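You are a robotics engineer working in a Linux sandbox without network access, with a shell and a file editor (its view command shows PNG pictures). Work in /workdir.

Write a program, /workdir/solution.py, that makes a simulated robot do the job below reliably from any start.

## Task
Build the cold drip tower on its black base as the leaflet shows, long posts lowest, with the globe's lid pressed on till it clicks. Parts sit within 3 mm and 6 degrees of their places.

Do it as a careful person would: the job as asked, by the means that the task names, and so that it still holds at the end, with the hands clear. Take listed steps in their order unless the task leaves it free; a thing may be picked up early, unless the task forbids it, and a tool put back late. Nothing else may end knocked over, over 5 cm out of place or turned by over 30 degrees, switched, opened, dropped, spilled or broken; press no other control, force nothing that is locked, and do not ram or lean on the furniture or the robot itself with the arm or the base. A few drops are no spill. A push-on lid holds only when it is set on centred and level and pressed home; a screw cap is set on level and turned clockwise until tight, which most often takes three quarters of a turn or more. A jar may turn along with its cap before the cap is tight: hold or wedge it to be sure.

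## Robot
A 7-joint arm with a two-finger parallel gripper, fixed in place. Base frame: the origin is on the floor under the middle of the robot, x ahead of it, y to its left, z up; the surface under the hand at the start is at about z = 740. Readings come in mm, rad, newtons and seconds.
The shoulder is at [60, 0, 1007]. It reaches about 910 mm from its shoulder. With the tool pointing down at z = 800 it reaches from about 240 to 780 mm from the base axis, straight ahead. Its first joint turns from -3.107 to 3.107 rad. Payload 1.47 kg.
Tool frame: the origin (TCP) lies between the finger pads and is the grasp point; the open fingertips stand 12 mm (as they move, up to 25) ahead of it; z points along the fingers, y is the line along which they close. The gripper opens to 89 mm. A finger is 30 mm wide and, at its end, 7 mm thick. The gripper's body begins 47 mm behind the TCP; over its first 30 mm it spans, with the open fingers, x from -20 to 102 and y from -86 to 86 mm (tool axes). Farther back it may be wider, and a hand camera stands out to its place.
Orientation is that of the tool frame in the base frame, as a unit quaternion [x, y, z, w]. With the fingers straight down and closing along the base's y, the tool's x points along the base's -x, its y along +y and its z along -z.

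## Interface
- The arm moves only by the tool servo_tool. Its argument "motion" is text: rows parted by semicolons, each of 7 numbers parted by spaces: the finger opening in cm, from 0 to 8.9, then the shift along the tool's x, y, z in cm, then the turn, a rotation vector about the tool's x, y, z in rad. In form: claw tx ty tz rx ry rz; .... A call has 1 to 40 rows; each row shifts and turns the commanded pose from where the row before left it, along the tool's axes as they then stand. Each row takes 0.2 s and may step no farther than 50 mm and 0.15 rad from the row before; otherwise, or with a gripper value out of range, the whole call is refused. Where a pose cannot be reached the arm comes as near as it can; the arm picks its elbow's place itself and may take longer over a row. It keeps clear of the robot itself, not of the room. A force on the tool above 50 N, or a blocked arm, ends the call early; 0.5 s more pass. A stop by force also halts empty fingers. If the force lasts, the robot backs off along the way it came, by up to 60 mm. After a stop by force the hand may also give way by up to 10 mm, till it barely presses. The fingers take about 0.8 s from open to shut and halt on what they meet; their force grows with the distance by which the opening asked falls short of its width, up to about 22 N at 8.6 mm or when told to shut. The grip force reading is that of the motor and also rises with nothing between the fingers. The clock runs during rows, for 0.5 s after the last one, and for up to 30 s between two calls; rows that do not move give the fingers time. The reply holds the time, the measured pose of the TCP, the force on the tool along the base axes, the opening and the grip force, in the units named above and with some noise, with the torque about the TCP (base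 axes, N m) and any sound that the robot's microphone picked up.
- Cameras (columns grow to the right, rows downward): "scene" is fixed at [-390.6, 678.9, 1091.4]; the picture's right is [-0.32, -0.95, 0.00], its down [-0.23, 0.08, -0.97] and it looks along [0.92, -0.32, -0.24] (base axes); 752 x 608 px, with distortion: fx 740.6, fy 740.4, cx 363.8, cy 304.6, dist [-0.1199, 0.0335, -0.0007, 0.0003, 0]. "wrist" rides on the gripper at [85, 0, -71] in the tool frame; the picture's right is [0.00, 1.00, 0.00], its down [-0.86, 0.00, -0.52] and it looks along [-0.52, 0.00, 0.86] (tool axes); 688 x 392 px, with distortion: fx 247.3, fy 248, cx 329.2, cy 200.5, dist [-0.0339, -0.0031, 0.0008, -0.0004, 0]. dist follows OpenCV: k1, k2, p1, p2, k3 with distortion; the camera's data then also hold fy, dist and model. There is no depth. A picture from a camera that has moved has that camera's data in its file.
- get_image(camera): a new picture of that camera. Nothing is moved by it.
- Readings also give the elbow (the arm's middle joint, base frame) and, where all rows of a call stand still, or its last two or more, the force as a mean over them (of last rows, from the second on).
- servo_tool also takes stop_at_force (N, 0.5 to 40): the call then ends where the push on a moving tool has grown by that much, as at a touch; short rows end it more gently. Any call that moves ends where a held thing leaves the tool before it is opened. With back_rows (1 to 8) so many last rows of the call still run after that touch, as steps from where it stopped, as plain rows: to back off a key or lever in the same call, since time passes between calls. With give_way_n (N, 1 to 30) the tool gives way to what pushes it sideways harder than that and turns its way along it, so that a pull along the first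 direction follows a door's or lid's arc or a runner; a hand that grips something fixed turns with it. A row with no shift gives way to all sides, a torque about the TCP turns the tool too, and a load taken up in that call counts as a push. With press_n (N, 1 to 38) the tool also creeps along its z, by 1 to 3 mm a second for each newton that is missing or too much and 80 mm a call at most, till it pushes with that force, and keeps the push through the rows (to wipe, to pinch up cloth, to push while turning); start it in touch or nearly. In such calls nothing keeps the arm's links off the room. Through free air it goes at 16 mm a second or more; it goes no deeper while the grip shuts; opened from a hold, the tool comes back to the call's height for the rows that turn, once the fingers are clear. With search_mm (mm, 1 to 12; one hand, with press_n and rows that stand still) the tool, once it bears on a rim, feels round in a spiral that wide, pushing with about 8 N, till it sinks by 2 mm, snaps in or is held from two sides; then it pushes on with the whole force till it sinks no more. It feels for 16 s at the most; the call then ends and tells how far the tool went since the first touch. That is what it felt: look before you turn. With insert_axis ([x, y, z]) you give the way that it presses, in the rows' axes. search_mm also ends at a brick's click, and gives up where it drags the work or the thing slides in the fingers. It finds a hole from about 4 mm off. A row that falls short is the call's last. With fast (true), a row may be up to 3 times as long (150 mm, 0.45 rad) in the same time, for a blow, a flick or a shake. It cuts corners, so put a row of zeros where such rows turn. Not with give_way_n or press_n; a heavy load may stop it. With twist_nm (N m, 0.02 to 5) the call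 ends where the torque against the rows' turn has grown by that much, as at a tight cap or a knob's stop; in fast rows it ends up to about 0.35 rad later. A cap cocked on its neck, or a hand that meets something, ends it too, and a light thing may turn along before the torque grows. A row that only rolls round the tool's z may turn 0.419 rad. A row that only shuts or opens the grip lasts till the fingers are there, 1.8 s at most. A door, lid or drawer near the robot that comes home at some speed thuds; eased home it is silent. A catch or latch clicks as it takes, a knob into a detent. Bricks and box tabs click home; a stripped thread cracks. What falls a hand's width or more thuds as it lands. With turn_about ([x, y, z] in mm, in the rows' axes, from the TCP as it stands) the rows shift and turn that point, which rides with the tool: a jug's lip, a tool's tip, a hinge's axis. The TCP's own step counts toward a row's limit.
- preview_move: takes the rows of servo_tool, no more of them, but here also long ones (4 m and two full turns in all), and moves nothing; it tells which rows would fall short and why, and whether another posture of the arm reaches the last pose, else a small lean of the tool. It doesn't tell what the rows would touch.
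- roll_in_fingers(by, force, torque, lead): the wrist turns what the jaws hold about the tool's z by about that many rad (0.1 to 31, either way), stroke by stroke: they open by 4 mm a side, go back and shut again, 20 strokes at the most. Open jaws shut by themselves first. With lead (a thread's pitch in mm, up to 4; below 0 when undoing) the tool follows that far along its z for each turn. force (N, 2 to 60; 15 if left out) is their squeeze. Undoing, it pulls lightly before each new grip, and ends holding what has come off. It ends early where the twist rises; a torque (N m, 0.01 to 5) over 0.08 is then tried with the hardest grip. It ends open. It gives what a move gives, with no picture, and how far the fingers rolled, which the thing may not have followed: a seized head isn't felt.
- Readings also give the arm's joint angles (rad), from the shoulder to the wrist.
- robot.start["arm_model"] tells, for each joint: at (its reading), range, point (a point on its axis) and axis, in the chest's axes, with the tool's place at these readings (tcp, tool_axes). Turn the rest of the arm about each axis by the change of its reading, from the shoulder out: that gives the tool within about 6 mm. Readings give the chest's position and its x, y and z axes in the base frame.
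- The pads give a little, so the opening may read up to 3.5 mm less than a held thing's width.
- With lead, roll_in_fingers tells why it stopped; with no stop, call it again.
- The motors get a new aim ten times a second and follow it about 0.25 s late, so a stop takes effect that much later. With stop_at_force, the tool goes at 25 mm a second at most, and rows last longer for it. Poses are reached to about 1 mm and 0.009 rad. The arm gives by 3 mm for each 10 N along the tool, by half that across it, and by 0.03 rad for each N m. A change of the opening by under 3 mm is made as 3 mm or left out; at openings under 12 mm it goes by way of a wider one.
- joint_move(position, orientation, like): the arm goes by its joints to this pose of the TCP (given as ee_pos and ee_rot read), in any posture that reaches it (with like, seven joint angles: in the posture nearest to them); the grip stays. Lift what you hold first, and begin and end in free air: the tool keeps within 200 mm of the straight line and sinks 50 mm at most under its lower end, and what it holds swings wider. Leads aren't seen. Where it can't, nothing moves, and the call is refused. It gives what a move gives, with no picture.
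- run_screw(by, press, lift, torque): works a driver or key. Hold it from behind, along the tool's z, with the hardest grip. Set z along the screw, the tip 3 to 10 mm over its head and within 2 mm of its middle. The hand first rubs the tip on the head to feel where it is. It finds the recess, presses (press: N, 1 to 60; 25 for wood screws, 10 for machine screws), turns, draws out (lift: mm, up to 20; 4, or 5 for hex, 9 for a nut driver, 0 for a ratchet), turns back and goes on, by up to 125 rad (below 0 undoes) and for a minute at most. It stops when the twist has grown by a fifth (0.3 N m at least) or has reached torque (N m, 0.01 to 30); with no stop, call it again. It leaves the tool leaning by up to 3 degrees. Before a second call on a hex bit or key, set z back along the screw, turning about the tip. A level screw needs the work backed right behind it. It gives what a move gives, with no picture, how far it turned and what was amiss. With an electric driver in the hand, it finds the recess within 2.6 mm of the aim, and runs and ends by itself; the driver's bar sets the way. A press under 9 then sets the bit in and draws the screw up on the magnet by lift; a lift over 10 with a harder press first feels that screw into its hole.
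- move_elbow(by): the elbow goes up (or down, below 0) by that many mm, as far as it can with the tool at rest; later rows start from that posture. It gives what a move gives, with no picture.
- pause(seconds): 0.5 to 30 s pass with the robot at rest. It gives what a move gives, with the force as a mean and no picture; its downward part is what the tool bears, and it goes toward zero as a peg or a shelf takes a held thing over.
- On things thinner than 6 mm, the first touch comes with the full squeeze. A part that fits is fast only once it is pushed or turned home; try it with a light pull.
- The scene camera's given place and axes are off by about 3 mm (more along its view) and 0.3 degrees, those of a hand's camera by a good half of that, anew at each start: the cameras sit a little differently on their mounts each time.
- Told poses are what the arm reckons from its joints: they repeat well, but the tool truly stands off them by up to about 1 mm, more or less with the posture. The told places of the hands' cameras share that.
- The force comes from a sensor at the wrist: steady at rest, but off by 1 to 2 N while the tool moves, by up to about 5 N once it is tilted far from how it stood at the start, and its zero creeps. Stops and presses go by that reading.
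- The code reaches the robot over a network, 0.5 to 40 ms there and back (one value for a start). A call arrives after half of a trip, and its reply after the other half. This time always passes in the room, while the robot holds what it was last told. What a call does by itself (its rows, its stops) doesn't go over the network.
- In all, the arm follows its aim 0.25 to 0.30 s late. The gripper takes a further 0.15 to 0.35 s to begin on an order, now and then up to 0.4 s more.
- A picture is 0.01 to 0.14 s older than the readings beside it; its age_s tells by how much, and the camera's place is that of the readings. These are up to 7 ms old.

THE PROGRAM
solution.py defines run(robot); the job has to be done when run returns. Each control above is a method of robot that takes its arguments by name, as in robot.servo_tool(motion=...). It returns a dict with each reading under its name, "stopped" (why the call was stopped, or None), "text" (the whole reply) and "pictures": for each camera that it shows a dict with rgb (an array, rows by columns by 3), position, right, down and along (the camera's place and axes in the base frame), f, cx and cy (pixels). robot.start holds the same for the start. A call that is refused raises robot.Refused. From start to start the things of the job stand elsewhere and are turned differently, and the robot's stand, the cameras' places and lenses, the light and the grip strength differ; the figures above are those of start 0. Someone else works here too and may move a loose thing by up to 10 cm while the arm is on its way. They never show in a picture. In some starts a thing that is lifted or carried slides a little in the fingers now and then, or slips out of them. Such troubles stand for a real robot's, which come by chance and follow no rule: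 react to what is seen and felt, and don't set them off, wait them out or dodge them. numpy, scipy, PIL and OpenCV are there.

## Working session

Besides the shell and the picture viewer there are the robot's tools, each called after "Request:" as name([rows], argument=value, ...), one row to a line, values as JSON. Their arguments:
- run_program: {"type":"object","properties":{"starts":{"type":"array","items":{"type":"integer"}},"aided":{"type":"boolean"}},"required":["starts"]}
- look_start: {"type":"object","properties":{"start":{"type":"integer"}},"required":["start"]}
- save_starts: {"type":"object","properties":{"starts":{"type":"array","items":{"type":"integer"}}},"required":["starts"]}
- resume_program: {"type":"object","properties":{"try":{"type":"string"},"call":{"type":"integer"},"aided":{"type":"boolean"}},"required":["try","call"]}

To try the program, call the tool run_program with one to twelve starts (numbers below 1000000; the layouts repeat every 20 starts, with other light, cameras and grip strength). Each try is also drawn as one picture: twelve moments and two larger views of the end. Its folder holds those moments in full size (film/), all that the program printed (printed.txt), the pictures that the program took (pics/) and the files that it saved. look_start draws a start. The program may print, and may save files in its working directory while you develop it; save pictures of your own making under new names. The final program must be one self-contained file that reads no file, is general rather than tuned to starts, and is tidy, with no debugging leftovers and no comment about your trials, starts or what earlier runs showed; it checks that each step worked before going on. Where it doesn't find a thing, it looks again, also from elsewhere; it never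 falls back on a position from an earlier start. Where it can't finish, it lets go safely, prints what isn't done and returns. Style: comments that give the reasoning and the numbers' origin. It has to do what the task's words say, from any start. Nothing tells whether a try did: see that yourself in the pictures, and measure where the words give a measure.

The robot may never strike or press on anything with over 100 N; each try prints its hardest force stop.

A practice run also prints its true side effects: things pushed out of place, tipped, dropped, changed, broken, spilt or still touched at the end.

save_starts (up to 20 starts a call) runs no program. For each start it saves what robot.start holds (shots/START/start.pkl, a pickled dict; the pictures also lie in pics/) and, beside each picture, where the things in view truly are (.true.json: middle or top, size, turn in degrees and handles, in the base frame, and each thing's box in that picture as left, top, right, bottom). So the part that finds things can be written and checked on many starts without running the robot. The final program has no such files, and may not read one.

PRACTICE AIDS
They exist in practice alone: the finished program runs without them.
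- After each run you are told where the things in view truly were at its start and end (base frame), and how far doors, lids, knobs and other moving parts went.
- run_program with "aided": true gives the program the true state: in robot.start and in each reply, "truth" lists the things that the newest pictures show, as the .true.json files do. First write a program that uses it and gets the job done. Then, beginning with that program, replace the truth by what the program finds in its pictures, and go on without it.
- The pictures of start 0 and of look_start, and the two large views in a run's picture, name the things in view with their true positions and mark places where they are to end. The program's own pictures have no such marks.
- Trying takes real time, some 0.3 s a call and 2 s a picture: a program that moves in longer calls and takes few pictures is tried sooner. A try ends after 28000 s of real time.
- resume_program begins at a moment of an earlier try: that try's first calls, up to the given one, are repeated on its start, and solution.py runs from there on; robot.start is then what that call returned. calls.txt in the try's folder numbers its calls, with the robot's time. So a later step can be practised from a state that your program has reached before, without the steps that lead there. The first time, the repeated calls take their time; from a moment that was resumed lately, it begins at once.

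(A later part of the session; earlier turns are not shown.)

```bash
cd /workdir && cat src/60_job.py | head -330
```

```text
# -------------------------------------------------------------------------------------------- the job

# Where a part is tried when it bears on a rim, along the hand's x and y. The tightest seats leave about 0.7 mm
# a side, which a honeycomb of 1.1 mm covers. The pads fix a part along y but not along x, so x is searched farther.
HOPS = np.array(sorted((1.1 * np.array([i + j % 2 / 2, 0.866 * j, 0]) for i in range(-4, 5) for j in range(-2, 3)),
                       key=lambda hop: np.hypot(hop[0], 1.5 * hop[1]))[:23])


class Job(Scene):
    def __init__(self, robot):
        super().__init__()
        self.arm = Arm(robot)
        self.held = None       # the thing in the hand
        self.grasp = None      # and how the hand has it
        self.leaned = False    # whether it was taken leaning or lying, so that its weight may swing it
        self.misses = 0        # how often it has failed to go in with this grasp
        self.setbacks = 0      # since the tower last grew
        self.lost_at = None    # where a part was last known to be before it went missing
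        self.strewn = False    # whether parts may lie in ways in which they were not laid out
        self.searches = 0
        self.clicked = False

    # ---- moving about

    def note_grasp(self):
        self.grasp = self.grasp._replace(tcp=(self.arm.tcp - self.held.foot) @ self.held.axes,
                                         tool=self.held.axes.T @ self.arm.tool)

    def expect(self, stopped, doing):
        """Checks that a move ran to its end and that the hand still has what it had."""
        arm, thing = self.arm, self.held
        if thing:
            thing.axes = arm.tool @ self.grasp.tool.T
            thing.foot = arm.tcp - thing.axes @ self.grasp.tcp
            # The thinnest thing that the fingers can be left with is the rod's 6 mm shaft.
            if arm.width < 2.5 or 'left the tool' in str(stopped):
                self.held, self.lost_at, self.strewn = None, np.r_[thing.foot[:2], BENCH + 20], True
                raise Trouble(f'the {thing.kind} slipped out of the fingers while {doing}')
        if stopped:
            raise Trouble(f'while {doing}: {stopped}')

    def go_round(self, polar, exact):
        """Goes round all that is known. The empty hand also stays over the height of the loose parts, since
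        someone may have moved one of them."""
        arm = self.arm
        load = (self.held.shape.skin(8) - self.grasp.tcp) @ self.grasp.tool if self.held else []
        places, tools = plan_path(arm.polar(), polar, arm.width, load, self.things(), 0 if self.held else BENCH + 135)
        stopped = arm.servo(zip(places[1:], tools[1:]), rest=2)
        self.expect(stopped if exact or stopped != SHORT else None, 'on the way')

    def travel(self, tcp, tool, opening=None, exact=True):
        """Puts the arm into a good posture and takes the hand to a pose, with the fingers as narrow as may be."""
        arm = self.arm
        arm.raise_elbow()
        if opening is not None and opening < arm.opening - 2:
            arm.grip(opening)
        # Rolling joints that come to share an axis can creep against each other till one meets its stop at 3.1.
        # They are turned back where the upper arm stands upright, since that hardly swings the hand.
        joints, bearing = arm.reply['joint angles'], arm.polar()[1]
        if abs(joints[0]) > 2.9 or (max(abs(joints[0] - bearing), abs(joints[4]) - 0.7) > 1.5 and not self.held):
            bearing = float(bearing - np.clip(bearing, -0.3, 0.3))
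            self.go_round(np.array([460, bearing, HIGH, 0, 0, 0]), exact=False)
            if arm.tcp[2] < HIGH - 20:   # straight up it goes even with those joints at their stops
                arm.line(np.r_[arm.tcp[:2], HIGH])
            if arm.tcp[2] > HIGH - 50:
                arm.unwind(bearing)
                self.log('unwound', was=np.array(joints), joints=np.array(arm.reply['joint angles']))
        self.go_round(to_polar(tcp, tool), exact)
        if opening is not None and opening > arm.opening + 2:
            arm.grip(opening)

    def view_from(self, tcp, tool):
        """A picture from this pose, or from as near to it as the arm gets."""
        self.travel(tcp, tool, opening=89, exact=False)
        return self.arm.view()

    def look_round(self, point, distance, count):
        return [self.view_from(*pose) for pose in viewpoints(point, distance, count, 89, self.things())]

    def look_from(self, bearing, stops):
        """Pictures of the bench from high up, at stops given as distance, degrees off the bearing and lean.
        With the hand so near, the first joint may stand 1 rad past the bearing, so that is kept under 1.6."""
        height = max([1080] + [thing.foot[2] + thing.shape.height + 60 for thing in self.tower])
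        polars = [[distance, np.clip(bearing + np.radians(side), -1.6, 1.6), height, 0, lean, 0]
                  for distance, side, lean in stops]
        return [self.view_from(*from_polar(polar)) for polar in polars]

    def sweep(self, bearing):
        """A near and a far row of pictures that span the arm's share of the bench."""
        return self.look_from(bearing, [(350, side, -0.3) for side in (-30, 0, 30)]
                              + [(570, side, -0.5) for side in (38, 19, 0, -19, -36)])

    # ---- finding the parts

    def find_base(self):
        """The base's bearing from the shoulder."""
        bearing, views = np.clip(self.arm.polar()[1], -0.9, 0.9), []
        grid = bench_map(SHOULDER, 760)
        for sides in ((20, 0, -20), (-50, 50)):
            views += self.look_from(bearing, [(420, side, -0.45) for side in sides])
            found = find_parts(['base'], views, grid, find_bench(views, grid), [])
            if found and (found[0].score > SURE or len(views) > 3):
                return to_polar(found[0].foot, DOWN)[1]
        raise Trouble('the base is not to be seen')

    def survey(self):
        """Finds the bench and all that stands on it, and measures how the wrist camera sits."""
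        arm = self.arm
        arm.camera = Camera()
        self.expect(arm.line(np.r_[arm.tcp[:2], max(arm.tcp[2], 1050)]), 'rising')
        self.bearing = self.find_base()
        views = self.sweep(self.bearing)
        arm.camera.wood = np.median([view.wood for view in views], 0)
        self.grid = bench_map(SHOULDER + 480 * level(self.bearing), 680)
        self.bench = find_bench(views, self.grid)
        self.furniture = find_leaflets(views, self.grid, self.bench)
        for leaflet in self.furniture:   # its pictures of the parts are not parts
            under = (self.grid - leaflet.foot) @ turn_z(leaflet.yaw)
            self.bench &= (np.abs(under[..., 0]) > 230) | (under[..., 1] < 0)
        wood = self.bench & (round_mean(vote(views, 'wood', self.grid), 8) > 0.6)
        # Nothing is set aside next to the scene camera, where a leaning hand leaves the wrist no room.
        wood &= np.linalg.norm((self.grid - arm.robot.start['pictures']['scene']['position'])[..., :2], axis=-1) > 430
        self.bare = np.dstack([self.grid, CELL * ndimage.distance_transform_edt(wood)])[::4, ::4].reshape(-1, 4)
        racks = find_rack(views, self.grid, self.bench)
        self.furniture += racks
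        flats = find_parts(['base', 'plate', 'plate'], views, self.grid, self.bench, self.furniture)
        if not flats or flats[0].kind != 'base':
            raise Trouble('the base is not to be seen')

        # The camera's error on its mount turns with the hand while the base stays put, so views of the base
        # with the hand twisted three ways tell the two apart.
        over = to_polar(flats[0].foot + 200 * UP, DOWN)
        twisted = [self.view_from(*from_polar([min(over[0], 620), over[1], over[2], 0, 0, twist]))
                   for twist in (1.9, 0, -1.9)]
        fit([(thing, freedom(3, 0, 0, 0.05)) for thing in flats], views + twisted, flats, (5, 3, 3),
            mount=freedom(1.2, 2.5, 0.003, 0.003))
        for rack in racks:
            fit([(rack, freedom(3, 0, 0, 0.03))], views + twisted, flats)
        self.tower, self.loose = flats[:1], flats[1:]
        self.take_stock(views, self.grid, self.bench)
        for thing in [thing for thing in self.loose if thing.score < SURE or thing.tilt > 0.1]:
            if thing in self.loose:
                self.look_again(thing.middle, thing)

    def missing(self):
        kinds = [kind for kind, _, _ in STEPS]
        for thing in self.tower + self.loose + [self.held] * bool(self.held):
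            kinds.remove(thing.kind)
        return kinds

    def take_stock(self, views, grid, allowed, floor=0.0):
        """Looks in these views for all parts whose place is not known, on the bench or so high over it."""
        for thing in find_parts(self.missing(), views, grid, allowed, self.things(), self.strewn, floor):
            thing.views, self.foreseen = views, False
            self.loose.append(thing)
            self.log('found', thing, score=thing.score, view=views[-1])
            if thing.kind in ('rod', 'long post', 'short post') and thing.tilt < 0.1 and 3 < thing.foot[2] - BENCH < 12:
                stand = Thing(thing.kind.split()[-1] + ' stand', np.r_[thing.foot[:2], BENCH])
                self.furniture = [other for other in self.furniture
                                  if other.kind != stand.kind or flat_gap(other.foot, stand.foot) > 20] + [stand]

    def gone(self, views):
        """The loose things that these views show not to be where they were."""
        things = []
        for thing in self.loose:
            marks = thing.place(thing.shape.skin(12))
            marks = marks[(marks - thing.foot) @ thing.axis >= thing.shape.bare]
            clear = [view for view in views if np.linalg.norm(view.pose()[0] - thing.middle) < 420
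                     and (view.shows(marks) & ~hidden(marks, view.pose()[0], self.things(thing))).mean() > 0.75]
            if clear and likeness(thing, clear, self.things()) < 0.12:
                things.append(thing)
        return things

    def look_again(self, point, *doubtful):
        """Takes stock anew round a point, out to twice as far as someone may have moved a thing."""
        views = self.look_round(point, 260, 4)
        self.loose = without(self.loose, *doubtful, *self.gone(views))
        if any(SHAPES[kind].stuff == 'glass' for kind in self.missing()):   # glass is told apart by comparison only
            self.loose = [thing for thing in self.loose
                          if thing.shape.stuff != 'glass' or flat_gap(thing.middle, point) > 140]
        grid = bench_map(point, 200)
        cells = np.rint((grid - self.grid[0, 0])[..., :2] / CELL).astype(int).clip(0, len(self.grid) - 1)
        self.take_stock(views, grid, self.bench[cells[..., 0], cells[..., 1]])

    def search_tower(self):
        """A dropped part may have hit the tower, fallen into its seat, or stayed on the base or a plate."""
        views = self.look_round(self.tower[-1].middle, 230, 3)
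        goal = goal_on(self.tower)
        if goal.kind in self.missing() and presence(goal, views, self.things()) > (SEEN + SURE) / 2:
            self.tower.append(goal)
        for flat in [thing for thing in self.tower if thing.shape.keyed]:
            grid = bench_map(flat.foot, 100)
            top = flat.foot[2] + flat.shape.height - BENCH
            self.take_stock(views, grid, np.linalg.norm((grid - flat.foot)[..., :2], axis=-1) < flat.shape.radius, top)
        if len(self.tower) > 1:
            self.check_tower(views)

    def search(self):
        """Looks for missing parts: where one was lost, under glass that leans on something, then all over."""
        if self.lost_at is not None:
            point, self.lost_at = self.lost_at, None
            self.look_again(point)
            return self.search_tower() if self.strewn else None
        for thing in self.loose:
            move = 0.1 < thing.tilt < 0.8 and thing.shape.stuff == 'glass' and self.move_aside(thing, AWKWARD)
            if move:
                self.lost_at = thing.middle
                return self.carry_out(*move)
        self.searches += 1
        views = self.sweep(self.bearing + 0.16 * (-1) ** self.searches)
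        self.loose = without(self.loose, *self.gone(views))
        self.take_stock(views, self.grid, self.bench)
        if self.strewn and self.missing():
            self.search_tower()

    # ---- picking up

    def pick(self, thing, stance):
        arm = self.arm
        grasp = stance.grasp._replace(tcp=(stance.tcp - thing.foot) @ thing.axes, tool=thing.axes.T @ stance.tool)
        back = -BACK_OFF * stance.tool[:, 2]
        try:
            self.travel(stance.tcp + back, stance.tool, stance.opening)
        except Trouble:
            self.failed.append(stance)
            raise

        # A last look measures the thing from close by, and shows if someone has moved it or a neighbour.
        view = arm.view()
        if thing.tilt > 0.1:
            fit([(thing, freedom(1, 1, 0.02, 0.02))], thing.views + [view], self.things(), (3, 3))
        else:
            fit([(thing, freedom(2, 0, 0, 0.02 * (thing.kind == 'plate')))], [view], self.things(), (5, 3))
        there = presence(thing, [view], self.things())
        self.log('seen', thing, there=there, view=view)
        # One picture can mislead, so it is not asked again and again; the hand will feel if it is there.
        moved = [thing] * bool(there < SEEN and self.setbacks < 4)
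        if not self.setbacks:
            moved += [other for other in without(self.gone([view]), thing) if flat_gap(other.foot, thing.foot) < 250]
        if moved:
            self.look_again(moved[0].middle, moved[0])
            raise Trouble(f'the {moved[0].kind} was not where it had been seen')

        tcp, tool = thing.place(grasp.tcp), thing.axes @ grasp.tool
        self.expect(arm.line(tcp + 0.8 * back, tool, rest=0), 'reaching for it')
        stopped = arm.line(tcp, tool, step=8, stop_at_force=6)
        if not stopped:
            arm.trim(tcp, tool, within=0.9)
            arm.grip(0)
        if stopped or abs(arm.width - grasp.width + 1) > 3:   # the pads give by up to 3.5 mm
            felt = 'the hand met something' if stopped else f'the fingers shut to {arm.width:.0f} mm'
            self.failed.append(stance)
            self.let_go(stance.opening)
            self.look_again(thing.middle, thing)
            raise Trouble(f'{felt} at the {thing.kind}')

        # The pads have brought the thing to the middle between them, and its axis into their plane.
        across = arm.tool[:, 1]
        thing.foot += across * ((arm.tcp - thing.place(grasp.tcp)) @ across)
        if thing.kind != 'plate':
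            thing.axes = turn(turn_between(thing.axis, unit(thing.axis - across * (thing.axis @ across)))) @ thing.axes
            thing.foot -= across * ((thing.foot - arm.tcp) @ across)
        self.loose.remove(thing)
        self.held, self.grasp, self.misses, self.leaned, low = thing, grasp, 0, thing.tilt > 0.1, arm.aim[0]
        self.note_grasp()
        self.log('gripped', thing)
        self.expect(arm.line(low + HOLDS[thing.kind][3] * UP, step=10), 'lifting it')
        slid = self.check_hold(arm.view())
        if slid > 6:   # what is left of the grip cannot be trusted, so it goes back where it was
            arm.line(low, step=2, stop_at_force=3)
            self.expect(None, 'setting it back')
            self.let_go(stance.opening)
            self.look_again(thing.middle)
            raise Trouble(f'the {thing.kind} slid {slid:.0f} mm in the fingers')

    def shove(self, thing, first, tool, last):
        """Pushes a fallen part out of a spot where the fingers do not fit round it, and finds it again."""
        arm = self.arm
        self.log('shove', thing, first=first, stroke=last - first, polar=to_polar(first, tool))
        self.travel(first - BACK_OFF * tool[:, 2], tool, 0)
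        if not arm.line(first, step=8, stop_at_force=6):
            arm.line(last, step=4, stop_at_force=6)
        self.let_go(0)
        self.look_again(thing.middle, thing)

    def let_go(self, opening):
        self.arm.grip(opening)
        self.held = None
        self.expect(self.arm.line(self.arm.aim[0] - BACK_OFF * self.arm.tool[:, 2], step=12), 'backing off')

    def check_hold(self, view):
        """Sees how far the held thing has slid down between the pads, and takes that over. The picture tells
        a swing to about a degree only, so it is asked for that only if there is reason to expect one."""
        arm, thing = self.arm, self.held
        across = arm.tool[:, 1]
        down = unit(across * across[2] - UP)
        pinch = thing.foot + thing.axis * self.grasp.height

        def moved(slide, swing):
            spin = turn(swing * across)
            return Thing(thing.kind, pinch + spin @ (thing.foot - pinch) + slide * down, spin @ thing.axes)

        def worth(slide, swing):
            # Round things behind it can mimic a swung part, so until it has missed its seat a swing needs strong proof.
            doubt = 0.006 * abs(slide) + 0.15 * abs(swing) + 0.17 * (abs(swing) > 0.06 and not self.misses)
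            return (presence(moved(slide, swing), [view], self.things()) + 0.03) * (1 - doubt)

        # Only a post is long enough to slide far. Of glass too little shows between the fingers, so the touch
        # at its seat is asked first.
        slides = np.arange(-10, 46 if thing.kind.endswith('post') else 11, 2.0)
        if thing.shape.stuff == 'glass' and not self.misses:
            slides = [0.0]
        swings = [swing for swing in np.radians(np.arange(-60, 61, 3))
                  if self.misses or (self.leaned and abs(swing) > 0.06)]
        poses = [(slide, 0.0) for slide in slides] + [(0.0, swing) for swing in swings]
        slide, swing = max(poses, key=lambda pose: worth(*pose))
        trial = moved(slide * (abs(slide) > 2), swing)
        if self.misses or swing:
            motions = [np.r_[1.5 * down, 0, 0, 0], np.r_[np.cross(across, down), 0, 0, 0],
                       0.04 * np.r_[np.cross(across, trial.middle - pinch), across]]
            fit([(trial, np.array(motions).T)], [view], self.things(), (4, 3))
        if thing.kind == 'plate':
            fit([(trial, freedom(yaw=0.02))], [view], self.things(), (4, 3))
        self.log('hold', thing, slide=slide, swing=np.degrees(swing), there=worth(slide, swing), view=view, trial=trial)
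        thing.foot, thing.axes = trial.foot, trial.axes
        self.note_grasp()
        return slide

    # ---- setting down
```

```bash
cd /workdir && cat src/60_job.py | tail -n +331; cat src/50_arm.py
```

```text
    def measure_tower(self, views, parts):
        """Shifts the whole tower by what the views show of the topmost base or plate among these parts of it."""
        disc = [thing for thing in parts if thing.kind in ('base', 'plate')][-1]
        trial, others = disc.copy(), self.things(disc) + [self.held] * bool(self.held)
        support = fit([(trial, freedom(2, 0, 0, 0.01))], views, others, (5, 3))[0]
        self.log('tower', disc, support=support, moved=trial.foot - disc.foot, view=views[-1], trial=trial)
        if support < 0.25:   # the base is a loose thing too, which someone may have moved
            grid = bench_map(disc.foot, 140)
            found = disc.kind == 'base' and find_parts(['base'], views, grid, np.ones(grid.shape[:2], bool), self.loose)
            if not found or found[0].score < SURE:
                return
            trial = Thing('base', found[0].foot, turn_z(disc.yaw + wrap(found[0].yaw - disc.yaw, 2 * np.pi / 3)))
        spin, pivot = trial.axes @ disc.axes.T, disc.foot
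        for thing in self.tower:
            thing.foot, thing.axes = trial.foot + spin @ (thing.foot - pivot), spin @ thing.axes
        if flat_gap(trial.foot, pivot) > 10:
            raise Trouble('the base has been moved')

    def lower(self, tcp, tool, start, force=3.0, depth=16):
        """Lowers the held thing by touch from so high over a pose, and gives the height at which it bears.
        The arm stops 0.3 s late and the pads slide at about 10 N, so it goes slowly where a touch is likely."""
        arm = self.arm
        if start is not None:
            if arm.aim[0][2] < tcp[2] + start - 1:
                self.expect(arm.line(np.r_[arm.aim[0][:2], tcp[2] + start], step=5, rest=0), 'raising it')
            self.expect(arm.line(tcp + start * UP, tool, step=5), 'lining it up')
            arm.trim(tcp + start * UP, tool)
        heights = [arm.aim[0][2] - tcp[2]]
        while heights[-1] > -depth:
            heights.append(heights[-1] - (4 if 20 < heights[-1] < heights[0] - 10 else 1.5))
        poses = [(np.r_[arm.aim[0][:2], tcp[2] + height], arm.aim[1]) for height in heights[1:]]
        stopped = arm.servo(poses, rest=1, stop_at_force=force)
        self.expect(None, 'setting it down')
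        self.log('touch', self.held, left=arm.tcp - tcp)
        if not stopped:
            self.expect(arm.line(tcp + heights[0] * UP, step=5), 'raising it')
            raise Trouble(f'there was nothing under the {self.held.kind} where it was to stand')
        return arm.tcp[2] - tcp[2]

    def seat(self, tcp, tool, entry, rim):
        """Feels the held thing into its seat. Where it bears on the rim it hops to the next spot, since dragging
        would swing it in the fingers. It is in when it gets clearly lower than the rim. As it may have slid
        unseen, it is also in at a spot that lets it lower than another by about the rim's height.
        The first attempt gives up early and is strict, since a second look at the part may explain the miss."""
        hops = (HOPS if self.misses else HOPS[:7]) @ turn_z(np.arctan2(tool[1, 1], tool[0, 1]) + np.pi / 2).T
        highs, start = [], entry + 5
        for hop in hops:
            highs.append(self.lower(tcp + hop, tool, start))
            start = highs[-1] + (rim + 2 if rim < 16 else 3)   # clear of a low rim even if it is in already
            if min(highs) < rim - 3 or np.ptp(highs) > max(rim - 3, 4.5):
                best = np.argmin(highs)
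                high = highs[-1] if highs[-1] < highs[best] + 1.5 else self.lower(tcp + hops[best], tool, highs[-1] + 3)
                if high > 2.5:   # in, but rubbing
                    high = self.lower(tcp, tool, None, force=6)
                if high < (12 if self.misses else 4.5):
                    return
                break
        free = np.r_[self.arm.aim[0][:2], tcp[2] + max(highs) + entry + 8]
        self.expect(self.arm.line(free, step=5), 'lifting it off')
        raise Trouble(f'the {self.held.kind} did not go into its place')

    def put(self, place):
        """Sets the held thing down at a place aside, or without one on the tower, and checks that it stays."""
        arm, thing = self.arm, self.held
        goal = place or goal_on(self.tower)
        stance = best_stance(goal, self.grasp, self.things(), placing=True)
        if stance is None:
            raise Trouble(f'there is no room for the hand to set the {thing.kind} down')
        self.travel(stance.tcp + (HOLDS[thing.kind][3] + 8) * UP, stance.tool)
        view = arm.view()
        view.centre_on_fingers(arm.tcp, arm.tool, arm.width)
        self.check_hold(view)
        if not place:
            self.measure_tower([view], self.tower)
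            goal = goal_on(self.tower)

        # The pose nearest to the planned one that has the thing's axis right, and a plate's holes over the posts.
        axes = stance.tool @ self.grasp.tool.T
        axes = turn(turn_between(axes[:, 2], goal.axis)) @ axes
        if thing.kind == 'plate' and goal.tilt < 0.1:
            axes = turn_z(wrap(goal.yaw - np.arctan2(axes[1, 0], axes[0, 0]), 2 * np.pi / 3)) @ axes
        tcp, tool = goal.foot + axes @ self.grasp.tcp, axes @ self.grasp.tool
        if goal.tilt > 0.1 or goal.foot[2] < BENCH + 1:   # on the bare bench there is no seat to feel for
            self.lower(tcp, tool, 20, depth=40)
        else:
            upper = thing.kind == 'plate' and self.tower[-1].kind == 'short post'
            self.seat(tcp, tool, *SEATS['upper plate' if upper else thing.kind])
        self.let_go(stance.opening)

        if place:   # it may roll or tip when it is let go, so it is found anew
            self.set_aside.append(thing.kind)
            self.strewn = True
            self.look_again(goal.middle)
        else:
            self.tower.append(Thing(thing.kind, goal.foot, axes))
            self.check_top()

    def judge_top(self, views):
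        """How well the views speak for the newest part in its seat, and the pose near there that they show
        clearly better, if there is one."""
        top = self.tower[-1]
        trial, others = top.copy(), self.things(top)
        if top.kind == 'rod':   # lying across the lid it would have its knob in much the same place
            find_shaft(trial, views, np.radians(np.arange(40, 101, 2)))
        elif top.kind in ('globe', 'cylinder') and len(views) > 1:
            trial = with_best_lean(trial, views, others)
        fit([(trial, freedom(3, 5, 0.1, 0.03))], views, others)
        seated, astray = (presence(thing, views, others) for thing in (top, trial))
        self.log('checked', top, seated=seated, astray=astray, view=views[-1], trial=trial)
        off = np.hypot(np.linalg.norm(trial.middle - top.middle), trial.tilt * top.span) > 4.5   # more than its play
        return seated, trial if off and astray > max(1.3 * seated, SEEN) else None

    def check_top(self):
        """Measures how the newest part sits in its seat's play, and looks more closely if it may not be in it."""
        top, view = self.tower[-1], self.arm.view()
        faint, trial = top.shape.stuff in ('glass', 'steel'), top.copy()
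        fit([(trial, freedom(0.5 if faint else 1, 0, 0, 0.01 * top.shape.keyed))], [view], self.things(top), (4, 3))
        self.tower[-1] = trial
        seated, astray = self.judge_top([view])
        if astray or seated < (0.33 if faint else 0.45):
            self.tower[-1] = top
            self.check_tower()

    def check_tower(self, views=None):
        """Looks at the tower from three sides. A newest part that is not in its seat counts as loose again."""
        top = self.tower[-1]
        views = views or self.look_round(top.middle, 230, 3)
        self.measure_tower(views, self.tower[:-1])
        seated, astray = self.judge_top(views)
        if seated > SEEN and not astray:
            return
        self.tower.pop()
        self.strewn = True
        if astray:
            astray.views = views
            self.loose.append(astray)
        else:
            self.lost_at = np.r_[top.foot[:2], BENCH + 20]
        raise Trouble(f'the {top.kind} is not in its seat')

    def press_lid(self):
        """Presses the lid home with the shut fingertips; the pads alone would slide on it."""
        arm, lid = self.arm, self.tower[-1]
        top = lid.foot + lid.shape.height * UP
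        spot = to_polar(top, DOWN)
        for lean in np.radians([0, 8, 16, 24, 32]):
            tool = from_polar([*spot[:3], 0, -lean, 0])[1]
            tcp = top - tool @ [-15 * (lean > 0), 0, fingertip(0)]   # a leaning finger touches with its corner
            if posture(tcp + 25 * UP, tool)[3] < 0.7:
                break
        self.travel(tcp + 25 * UP, tool)
        arm.grip(0)
        for force in (16, 24, 32):   # push fits take up to 30 N
            arm.line(tcp + 5 * UP, tool, step=10)
            arm.line(tcp - 14 * UP, tool, step=2, stop_at_force=force)
            self.log('press', lid, left=arm.tcp - tcp)
            arm.line(tcp + 25 * UP, tool, step=10)
            if arm.clicks:
                lid.foot[2] -= 1
                self.clicked = True
                return
        self.check_tower()
        raise Trouble('the lid did not click')

    # ---- the whole

    def carry_out(self, thing, stance, place):
        self.log('plan', thing, cost=stance.cost, polar=to_polar(stance.tcp, stance.tool), opening=stance.opening, aside=place and place.foot)
        self.pick(thing, stance)
        self.arm.clicks = 0
        self.put(place)

    def put_aside(self):
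        """Frees the hand by putting what it holds at the best place that this grasp allows."""
        tilts = [0] + TILTS_ASIDE[self.held.kind]
        if self.misses >= 4 and self.held.kind in ('globe', 'cylinder'):   # unlike the rack, the bench needs no aim
            tilts.reverse()
        for tilt in tilts:
            for place, _ in self.places_aside(self.held, np.radians(tilt)):
                if best_stance(place, self.grasp, self.things(), placing=True):
                    return self.put(place)
        raise Trouble(f'there is no place to set the {self.held.kind} aside')

    def work_on(self):
        """Does the next piece of the job, from whatever state the last one has left."""
        due = STEPS[len(self.tower)][0]
        if self.held:
            # After two misses a fresh grasp is more promising than a third try, unless that has failed too.
            self.misses += 1
            return self.put(None) if self.held.kind == due and self.misses % 2 else self.put_aside()
        if self.tower[-1].kind == 'lid' and not self.clicked:
            return self.press_lid()
        known = any(thing.kind == due for thing in self.loose)
        if self.missing() and (self.lost_at is not None or self.searches < (2 if known else 6)):
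            return self.search()
        if not known:
            raise Trouble(f'no {due} is to be seen')
        thing, stance, place = self.next_move()
        if stance is None:
            # It may be hemmed in, lie otherwise than it seemed, or be something else that only looks like it.
            inland = self.grid[CELL * ndimage.distance_transform_edt(self.bench) > 40]
            stroke = self.strewn and thing.score > SURE and plan_shove(thing, self.things(thing), inland)
            if stroke:
                self.shove(thing, *stroke)
            elif self.setbacks % 3 == 2:
                self.loose.remove(thing)
            else:
                near = [other for other in self.loose if flat_gap(other.middle, thing.middle) < 120]
                self.look_again(thing.middle, *near)
            raise Trouble(f'there is no way to take the {due}')
        return self.carry_out(thing, stance, place)

    def build(self):
        highest = 0
        while len(self.tower) < len(STEPS) and self.setbacks < 9:
            try:
                if self.tower:
                    self.work_on()
                else:
                    self.survey()
                if len(self.tower) > highest:
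                    highest, self.setbacks, self.failed = len(self.tower), 0, []
            except Trouble as trouble:
                print('Setback:', trouble)
                self.setbacks += 1

    def finish(self):
        """Leaves the hand empty and well over everything."""
        arm = self.arm
        if self.held:
            try:
                self.put_aside()
            except Trouble:
                if self.held:   # whatever lies under it takes it, so that it does not fall
                    arm.line(np.r_[arm.aim[0][:2], BENCH], step=4, stop_at_force=4)
                    self.let_go(min(arm.width + 12, 89))
        self.travel(*from_polar([340, arm.polar()[1], HIGH, 0, -0.3, 0]), exact=False)

    def log(self, *args, **kwargs):
        pass


def run(robot):
    job = Job(robot)
    job.build()
    try:
        job.finish()
    except Trouble as trouble:
        print('The hand could not be drawn back:', trouble)
    left = [kind for kind, _, _ in STEPS[max(len(job.tower), 1):]]
    if left:
        print('Not done. Not on the tower:', ', '.join(left) + ('.' if job.clicked else '. The lid has not clicked.'))
    else:
        print('The tower is built.')
# -------------------------------------------------------------------------------------------- the arm

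SHORT = 'the arm fell short'
HIGH = 1170.0   # at this height the hand is well over the whole tower, which ends at 1050, and over the leaflet


class Arm:
    """Moves the hand by poses in the base frame, and takes the pictures."""

    def __init__(self, robot):
        self.robot = robot
        self.read(robot.start)
        self.aim = (self.tcp, self.tool)   # the pose that the robot holds as commanded
        self.opening = min(self.reply['width'], 89.0)
        self.camera = Camera()
        self.clicks = 0                    # how many the microphone has picked up

    def read(self, reply):
        self.reply = reply
        self.tcp = np.array(reply['ee_pos'], float)
        self.tool = Rotation.from_quat(reply['ee_rot']).as_matrix()
        self.width = float(reply['width'])

    def polar(self):
        """The commanded pose in polar terms. The twist is counted the way round that the last joint took."""
        polar = to_polar(*self.aim)
        roll = self.reply['joint angles'][6]
        polar[5] = wrap(polar[5] + roll) - roll
        return polar

    def servo(self, poses, rest=0, **options):
        """Runs through the poses, one row each, and rests for some rows. Gives the reason if it was stopped."""
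        poses = list(poses)
        poses += [poses[-1] if poses else self.aim] * rest
        for first in range(0, len(poses), 40):
            rows = []
            for tcp, tool in poses[first:first + 40]:
                shift = (tcp - self.aim[0]) @ self.aim[1]
                spin = Rotation.from_matrix(self.aim[1].T @ tool).as_rotvec()
                rows.append(' '.join('%.5f' % value for value in (self.opening / 10, *shift / 10, *spin)))
                self.aim = (tcp, tool)
            try:
                self.read(self.robot.servo_tool(motion='; '.join(rows), **options))
            except self.robot.Refused as refusal:
                self.aim = (self.tcp, self.tool)
                return str(refusal)
            self.clicks += any(sound in str(self.reply.get('heard')) for sound in ('snap', 'click'))
            if self.reply['stopped'] or np.linalg.norm(self.tcp - self.aim[0]) > 8:
                self.aim = (self.tcp, self.tool)
                return self.reply['stopped'] or SHORT
        # Rows are relative, so the commanded pose is only reckoned. The joints move in steps of about 1 mm at
        # the tool; taking over half of what is read keeps the reckoning true without chasing those steps.
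        if rest:
            lag = Rotation.from_matrix(self.aim[1].T @ self.tool).as_rotvec()
            self.aim = ((self.aim[0] + self.tcp) / 2, self.aim[1] @ turn(lag / 2))
        return None

    def line(self, tcp, tool=None, step=30.0, rest=1, **options):
        """A straight move in steps of so many mm."""
        start, axes = self.aim
        spin = Rotation.from_matrix(axes.T @ (axes if tool is None else tool)).as_rotvec()
        count = int(max(np.linalg.norm(tcp - start) / step, np.linalg.norm(spin) / 0.13)) + 1
        shares = np.arange(1, count + 1) / count
        poses = [(start + share * (tcp - start), axes @ turn(share * spin)) for share in shares]
        return self.servo(poses, rest, **options)

    def trim(self, tcp, tool, within=0.45):
        """Steps on until the pose that is read, not only the commanded one, is the wanted one."""
        for _ in range(3):
            spin = Rotation.from_matrix(tool @ self.tool.T).as_rotvec()
            if np.linalg.norm((tcp - self.tcp) * [1, 1, 0.3]) < within and np.linalg.norm(spin) < 0.006:
                return
            self.line(self.aim[0] + tcp - self.tcp, turn(spin) @ self.aim[1])

    def change_posture(self, control, **arguments):
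        """If the robot refuses, the arm carries on in the posture that it has."""
        try:
            self.read(control(**arguments))
        except self.robot.Refused:
            return
        self.aim = (self.tcp, self.tool)

    def raise_elbow(self):
        """All clearances are reckoned with the elbow up, but the arm may start with it, or let it drift, aside."""
        if self.reply['elbow'][2] < posture(self.tcp, self.tool)[0][2] - 30:
            self.change_posture(self.robot.move_elbow, by=300)

    def unwind(self, bearing):
        """Goes by the joints to a high pose with all rolling joints in the middle of their ranges. The upper arm
        leans a little there, so that the pose itself sets the first joint."""
        tcp, tool = from_polar([520, bearing, HIGH, 0, 0, 0])
        self.change_posture(self.robot.joint_move, position=tcp.tolist(), like=[bearing, 0.24, 0, 1.15, 0, 1.75, 0],
                            orientation=Rotation.from_matrix(tool).as_quat().tolist())

    def grip(self, opening):
        self.opening = float(np.clip(opening, 0, 89))
        self.servo([], rest=2)

    def view(self):
        picture = self.robot.get_image(camera='wrist')['pictures']['wrist']
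        return View(picture, self.camera, (self.tcp, self.tool, self.width))
```

```bash
cd /workdir && cat runs/043_start424/printed.txt | cut -c1-200 | tail -30; grep -n "globe" runs/043_start424/log.txt | cut -c1-220 | head -150
```

```text
Setback: the plate slipped out of the fingers while on the way
Setback: the plate did not go into its place
Setback: the plate did not go into its place
Setback: the globe slipped out of the fingers while on the way
Setback: the globe did not go into its place
Setback: the globe is not in its seat
Setback: the globe did not go into its place
Setback: the globe did not go into its place
Setback: the globe did not go into its place
Setback: the globe did not go into its place
Setback: the globe did not go into its place
Setback: the globe did not go into its place
Not done. Not on the tower: globe, lid, rod. The lid has not clicked.
12:  32 found globe score 0.67 at [607.9 407.6 788. ] ERR[0.9 2.6 0. ] tilt 0/0
172:505 plan globe cost 0.37 polar [681.9   0.6 842.4  -0.   -0.1  -0.3] opening 67.30 aside None cam [ 1.5 -0.2 -0.6] t 836.10 cpu 60.88
173:  507 seen globe there 0.56 ERR[0.9 1.1 0. ] tilt 0/0
174:  510 gripped globe  F[ 0.4  0.6 -0.3] w47.5
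175:  512 hold globe slide 0.00 swing 0.00 there 0.68 ERR[1.  0.  0.3] tilt 0/1 TRIAL ERR[1.  0.  0.3] tilt 0/1
177:DROP globe at row 1 tcp [571.6, 379.3, 1073.0]
178:!! Setback: the globe slipped out of the fingers while on the way
179:  522 found globe score 0.57 at [602.1 380.7 782.6] ERR[ 0.1  0.7 -0.4] tilt 20/20
182:528 plan globe cost 1.28 polar [663.2   0.6 834.9  -0.1  -0.   -1.5] opening 67.30 aside None cam [ 1.5 -0.2 -0.6] t 885.50 cpu 65.68
183:  531 seen globe there 0.67 ERR[-0.4  1.   0. ] tilt 20/20
184:  534 gripped globe  F[ 0.6 -0.3  2.9] w48.0
185:  536 hold globe slide 0.00 swing 0.00 there 0.62 ERR[-0.3  1.5 -3.3] tilt 20/21 TRIAL ERR[-0.3  1.5 -3.3] tilt 20/21
187:  540 hold globe slide 0.00 swing 0.00 there 0.46 ERR[ 0.8 -0.5 -2.8] tilt 0/2 TRIAL ERR[ 0.8 -0.5 -2.8] tilt 0/2
189:  545 touch globe left [0.7 0.1 8.6] F[ 0.   0.7 -0.2] w48.0
190:  549 touch globe left [0.4 0.3 8.1] F[ 0.2  0.6 -0.1] w48.0
191:  555 touch globe left [ 0.9 -0.4  9. ] F[-0.2  0.7 -0.1] w48.0
192:  558 touch globe left [0.5 0.1 8.7] F[-0.2  0.7  0. ] w47.5
193:  562 touch globe left [0.3 0.  8.9] F[0.2 0.6 0. ] w47.5
194:  565 touch globe left [0.  0.1 9. ] F[ 0.   0.6 -0.1] w47.5
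195:  571 touch globe left [0.2 0.4 9.4] F[-0.3  0.5 -0.1] w47.5
196:!! Setback: the globe did not go into its place
197:  574 hold globe slide 0.00 swing -6.00 there 0.51 ERR[ 0.2 -0.8 -2.6] tilt 0/0 TRIAL ERR[-2.9 -2.6 -3.2] tilt 4/0
199:  578 touch globe left [-0.1 -0.2  8.5] F[-0.3  0.4 -0.1] w47.5
200:  584 touch globe left [ 0.2 -0.2  8.3] F[-0.3  0.3 -0.1] w47.5
201:  587 touch globe left [ 0.2 -0.   9.2] F[-0.3  0.2 -0.3] w47.5
202:  593 touch globe left [-0.4  0.2  8.2] F[-0.3  0.4 -0.1] w47.5
203:  598 touch globe left [ 0.3 -0.6  8. ] F[-0.2  0.3 -0.3] w47.5
204:  604 touch globe left [-0.2 -0.   8.7] F[-0.2  0.3 -0.1] w47.5
205:  610 touch globe left [ 0.4 -0.3  8.8] F[-0.2  0.4 -0.3] w47.5
206:  615 touch globe left [0.2 0.2 8. ] F[-0.2  0.4 -0.1] w47.5
207:  618 touch globe left [-0.  -0.8  7.8] F[-0.2  0.3 -0.2] w47.5
208:  619 touch globe left [-1.7 -0.8  7.7] F[-0.5  0.1  0.2] w47.5
209:  622 checked globe seated 0.31 astray 0.39 ERR[ 7.3  5.7 -8. ] tilt 0/20 TRIAL ERR[ 3.   2.8 -8. ] tilt 4/20
211:  629 checked globe seated 0.25 astray 0.44 ERR[ 7.6  6.2 -8. ] tilt 0/20 TRIAL ERR[ 0.6  1.5 -0.8] tilt 9/20
212:!! Setback: the globe is not in its seat
213:629 plan globe cost 0.45 polar [ 529.3    0.5 1034.    -0.     0.     0.1] opening 67.30 aside None cam [ 1.5 -0.2 -0.6] t 1054.40 cpu 69.53
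214:  632 seen globe there 0.43 ERR[ 0.5  1.5 -0.7] tilt 9/20
215:  635 gripped globe  F[ 0.   0.5 -0.4] w45.6
216:  637 hold globe slide 0.00 swing 0.00 there 0.47 ERR[ 2.   0.6 -0. ] tilt 9/20 TRIAL ERR[ 2.   0.6 -0. ] tilt 9/20
217:  639 hold globe slide 0.00 swing 0.00 there 0.44 ERR[ 2.   0.1 -0.6] tilt 0/29 TRIAL ERR[ 2.   0.1 -0.6] tilt 0/29
219:  644 touch globe left [-0.1 -0.4 14.6] F[-0.1  0.6 -0.6] w45.6
220:  650 touch globe left [-0.   0.1 10.6] F[-0.2  0.2 -0.4] w45.6
221:  656 touch globe left [ 0.5  0.2 15.6] F[-0.3  0.4 -0.4] w45.6
222:  661 touch globe left [-0.4 -0.2  9.9] F[ 0.2  0.2 -0.4] w45.6
223:  667 touch globe left [-0.2 -0.8 10.7] F[ 0.1  0.2 -0.5] w45.6
224:  673 touch globe left [ 0.8 -0.3 14.2] F[-0.1  0.8 -1.4] w45.6
225:  679 touch globe left [-0.3 -0.3 11.3] F[ 0.   0.1 -0.5] w45.6
226:!! Setback: the globe did not go into its place
227:  682 hold globe slide -4.00 swing 0.00 there 0.54 ERR[3.6 1.4 0.8] tilt 0/27 TRIAL ERR[2.8 1.  4. ] tilt 2/27
229:  687 touch globe left [ 0.2  0.9 18.6] F[-0.6  0.3 -0.6] w45.6
230:  690 touch globe left [ 0.4 -0.4 17.7] F[-0.7  0.4 -0.5] w45.6
231:  693 touch globe left [-0.1  0.2 19.1] F[-0.7  0.4 -0.6] w45.6
232:  699 touch globe left [ 0.1 -0.3 17.9] F[-0.7  0.5 -0.4] w45.6
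233:  703 touch globe left [ 0.1 -0.  17.9] F[-0.8  0.4 -0.3] w45.6
234:  709 touch globe left [ 0.3 -0.1 18.6] F[-0.6  0.4 -0.5] w45.6
235:  713 touch globe left [ 0.5  0.3 18.8] F[-0.6  0.2 -0.4] w45.6
236:  719 touch globe left [ 0.  -0.1 13.2] F[-0.3  0.5 -0.6] w45.6
237:  725 touch globe left [ 0.8  0.  14.3] F[ 0.1  0.1 -0.7] w45.6
238:  728 touch globe left [-0.2  0.1 19.2] F[-0.6  0.4 -0.6] w45.6
239:  731 touch globe left [ 0.5  0.4 19.2] F[-0.7  0.2 -0.4] w45.6
240:  735 touch globe left [ 0.4 -0.1 13.8] F[-0.1  0.1 -0.7] w45.6
241:  739 touch globe left [ 0.2  0.3 19.3] F[-0.5  0.4 -0.5] w45.6
242:  745 touch globe left [-0.2  0.1 18.4] F[-0.6  0.4 -0.6] w45.6
243:  748 touch globe left [ 0.3  0.1 18.3] F[-0.5  0.1 -1. ] w45.6
244:  751 touch globe left [ 0.2  1.1 13.7] F[-0.3  0.8 -0.4] w45.6
245:  755 touch globe left [ 0.4 -0.4 15.1] F[ 0.   0.2 -0.6] w45.6
246:  761 touch globe left [ 0.5  0.4 18.9] F[-0.4  0.7 -0.8] w45.6
247:  764 touch globe left [ 0.4 -0.5 19.1] F[-0.6  0.3 -0.6] w45.6
248:  767 touch globe left [ 0.7 -0.1 13.1] F[-0.1  0.5 -0.4] w45.6
249:  773 touch globe left [ 1.   0.2 14.3] F[ 0.   0.6 -0.6] w45.6
250:  776 touch globe left [ 0.   0.4 19.5] F[-0.6  0.6 -0.5] w45.6
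251:  782 touch globe left [ 0.6 -0.5 19.7] F[-0.6  0.7 -0.5] w45.6
252:!! Setback: the globe did not go into its place
253:  785 hold globe slide 0.00 swing 0.00 there 0.54 ERR[3.5 0.9 4.3] tilt 0/28 TRIAL ERR[3.2 0.7 4.3] tilt 0/28
254:  790 touch globe left [ 0.6 -0.6 14.8] F[-0.2  0.4 -0.7] w45.6
255:  793 touch globe left [ 0.1  0.1 14.6] F[ 0.2  0.4 -0.4] w45.6
256:  799 touch globe left [ 0.2 -0.2 19.1] F[-0.4  0.5 -0.6] w45.6
257:  805 touch globe left [ 1.4 -0.7 14.1] F[ 0.   0.3 -0.8] w45.6
258:  811 touch globe left [ 0.9 -0.5 14.6] F[-0.1  0.2 -0.4] w45.6
259:  817 touch globe left [ 0.3 -0.3 14.6] F[-0.2  0.5 -1. ] w45.6
260:  823 touch globe left [ 0.1  0.  18.1] F[-0.2  0.8 -1.7] w45.6
261:  829 touch globe left [-0.1 -0.3 14. ] F[ 0.2  0.3 -0.4] w45.6
262:  835 touch globe left [ 1.6 -0.5 14.7] F[ 0.3  0.1 -0.8] w45.1
263:  839 touch globe left [ 0.7  0.1 19.8] F[-0.2  0.4 -0.7] w45.1
264:  845 touch globe left [ 0.1  0.6 19.9] F[-0.1  0.5 -0.6] w45.1
265:  851 touch globe left [ 0.2 -0.6 13.8] F[-0.2 -0.7 -1.6] w45.1
266:  855 touch globe left [-0.1 -0.4 19.5] F[-0.2  0.6 -0.8] w45.1
267:  861 touch globe left [ 0.7 -0.1 14.2] F[-0.2  0.7 -0.7] w45.1
268:  865 touch globe left [-0.5 -0.2 16.4] F[ 0.3 -0.4 -1. ] w45.1
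269:  869 touch globe left [ 0.5  0.  13.8] F[ 0.2  0.2 -0.6] w45.1
270:  872 touch globe left [ 0.9 -0.4 15.8] F[ 0.3  0.  -0.6] w45.1
271:  878 touch globe left [ 0.6 -0.2 14.6] F[-0.3  0.7 -0.4] w45.1
272:  884 touch globe left [ 0.6 -0.1 19.5] F[-0.3  0.4 -0.6] w45.1
273:  889 touch globe left [ 1.  -0.6 13. ] F[ 0.2  0.  -0.4] w45.1
274:  893 touch globe left [ 0.2 -0.7 14.7] F[ 1.  -0.6 -0.7] w45.1
275:  898 touch globe left [ 0.3 -0.2 19.9] F[ 0.   0.6 -0.5] w45.1
276:  902 touch globe left [-0.2  0.1 20.2] F[-0.3  0.3 -0.5] w45.1
277:!! Setback: the globe did not go into its place
278:  905 hold globe slide 0.00 swing -3.00 there 0.57 ERR[3.6 1.9 4.2] tilt 0/26 TRIAL ERR[2.1 1.1 4.3] tilt 3/26
280:  910 touch globe left [ 0.2  0.5 19.6] F[-0.4  0.3 -0.3] w45.1
281:  916 touch globe left [-0.3  0.4 18.8] F[-0.6  0.3 -0.2] w45.1
282:  922 touch globe left [-0.4  0.3 19.9] F[-0.4  0.4 -0.2] w45.1
283:  925 touch globe left [ 0.   0.2 19.1] F[-0.5  0.4 -0.1] w45.1
284:  931 touch globe left [ 0.1 -0.4 18.9] F[-0.4  0.4 -0.3] w45.1
285:  934 touch globe left [ 0.1  0.4 19.8] F[-0.6  0.3 -0.3] w45.1
286:  940 touch globe left [-0.5 -0.3 19.5] F[-0.4  0.3 -0.2] w45.1
287:  944 touch globe left [ 0.6 -0.2 18.7] F[-0.3  0.4 -0.3] w45.1
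288:  950 touch globe left [-0.7 -0.  18.4] F[-0.5  0.5 -0.4] w45.1
289:  956 touch globe left [ 0.7 -0.3 20.5] F[-0.4  0.2 -0.5] w45.1
290:  962 touch globe left [-0.1 -0.9 20.3] F[-0.4  0.3 -0.3] w45.1
291:  967 touch globe left [ 0.   0.5 18.2] F[-0.7  0.3 -0.6] w45.1
292:  973 touch globe left [ 0.3 -0.1 20.3] F[-0.3  0.5 -0.5] w45.1
293:  976 touch globe left [-0.2 -0.1 19.3] F[-0.4  0.4 -0.5] w45.1
294:  982 touch globe left [-0.3 -1.1 19.3] F[-0.4  0.6 -0.4] w45.1
295:  988 touch globe left [ 0.5  0.1 19.2] F[-0.3  0.3 -0.5] w45.1
296:  993 touch globe left [ 0.1 -0.2 18.8] F[-0.4  0.2 -0.3] w45.1
297:  999 touch globe left [ 0.1 -0.2 20.1] F[-0.3  0.3 -0.4] w45.1
298:  1004 touch globe left [ 0.2 -0.2 20.2] F[-0.2  0.3 -0.4] w45.1
299:  1010 touch globe left [ 0.6  0.1 18.1] F[-0.2  0.5 -0.5] w45.1
300:  1016 touch globe left [ 0.2  0.4 18. ] F[-0.5  0.4 -0.5] w45.1
301:  1021 touch globe left [-0.5  0.4 19.8] F[ 0.1  0.6 -1.7] w44.9
302:  1026 touch globe left [ 0.1 -0.  17.4] F[ 0.2  0.6 -1.6] w44.9
303:!! Setback: the globe did not go into its place
304:  1029 hold globe slide 0.00 swing 3.00 there 0.60 ERR[ 2.1 -2.   3. ] tilt 59/33 TRIAL ERR[ 3.9 -2.3  1. ] tilt 56/33
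305:  1032 touch globe left [ 1.  -0.   5.4] F[ 0.2  0.1 -0.5] w44.9
306:  1043 found globe score 0.61 at [360.2 173.8 777.8] ERR[ 0.2  0.8 -0.2] tilt 59/59
307:1043 plan globe cost 1.65 polar [334.6   0.4 807.8   0.7  -0.3  -1.3] opening 67.30 aside None cam [ 1.6 -0.2 -0.6] t 1643.70 cpu 83.32
308:  1046 seen globe there 0.65 ERR[0.4 0.9 0.2] tilt 59/59
309:  1049 gripped globe  F[ 0.3  0.5 -0.7] w46.8
310:  1051 hold globe slide 0.00 swing 51.00 there 0.30 ERR[-18.5  14.4  28.8] tilt 59/26 TRIAL ERR[ 1.4 -7.  13.7] tilt 26/26
311:  1054 hold globe slide 0.00 swing 0.00 there 0.40 ERR[-3.3  3.6 14.1] tilt 0/10 TRIAL ERR[-3.3  3.6 14.1] tilt 0/10
313:  1056 touch globe left [-0.3  0.6 25.6] F[ 0.1  0.8 -0.6] w48.0
314:  1060 touch globe left [ 0.7  0.5 26.6] F[ 0.1  1.1 -0.7] w48.0
315:  1064 touch globe left [ 0.4  0.3 25.6] F[ 0.1  0.6 -0.5] w48.0
316:  1067 touch globe left [-0.   0.3 26.4] F[ 0.1  1.1 -0.6] w48.0
317:  1073 touch globe left [-0.   1.  26.2] F[ 0.   1.  -0.4] w48.0
318:  1077 touch globe left [-0.2  0.3 26.2] F[ 0.1  0.9 -0.5] w48.0
319:  1083 touch globe left [ 0.3  0.2 25.9] F[ 0.   1.  -0.6] w48.0
320:!! Setback: the globe did not go into its place
321:  1086 hold globe slide 10.00 swing 0.00 there 0.45 ERR[-5.1  5.8 13.5] tilt 0/13 TRIAL ERR[-4.9  5.1  3.1] tilt 1/13
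323:  1091 touch globe left [-0.9 -0.1 15.6] F[ 0.1  0.9 -0.4] w48.0
324:  1094 touch globe left [ 0.4  0.  16.7] F[ 0.1  0.8 -0.7] w48.0
325:  1097 touch globe left [ 0.3  0.2 15.3] F[ 0.   1.  -0.8] w48.0
326:  1103 touch globe left [ 0.9 -0.4 16.9] F[-0.1  0.4 -0.9] w48.0
327:  1109 touch globe left [ 0.4 -0.5 16.5] F[ 0.2  0.9 -0.8] w48.0
328:  1112 touch globe left [ 0.1 -0.3 16.4] F[ 0.2  0.6 -0.7] w48.0
329:  1115 touch globe left [-0.   0.4 15.4] F[ 0.2  1.  -0.6] w48.0
330:  1118 touch globe left [-0.1  0.  17.3] F[ 0.1  0.8 -0.9] w48.0
331:  1124 touch globe left [-0.5  0.5 16.6] F[ 0.1  0.7 -0.5] w48.0
332:  1128 touch globe left [ 0.3  0.1 15.6] F[-0.1  0.8 -0.6] w48.0
```

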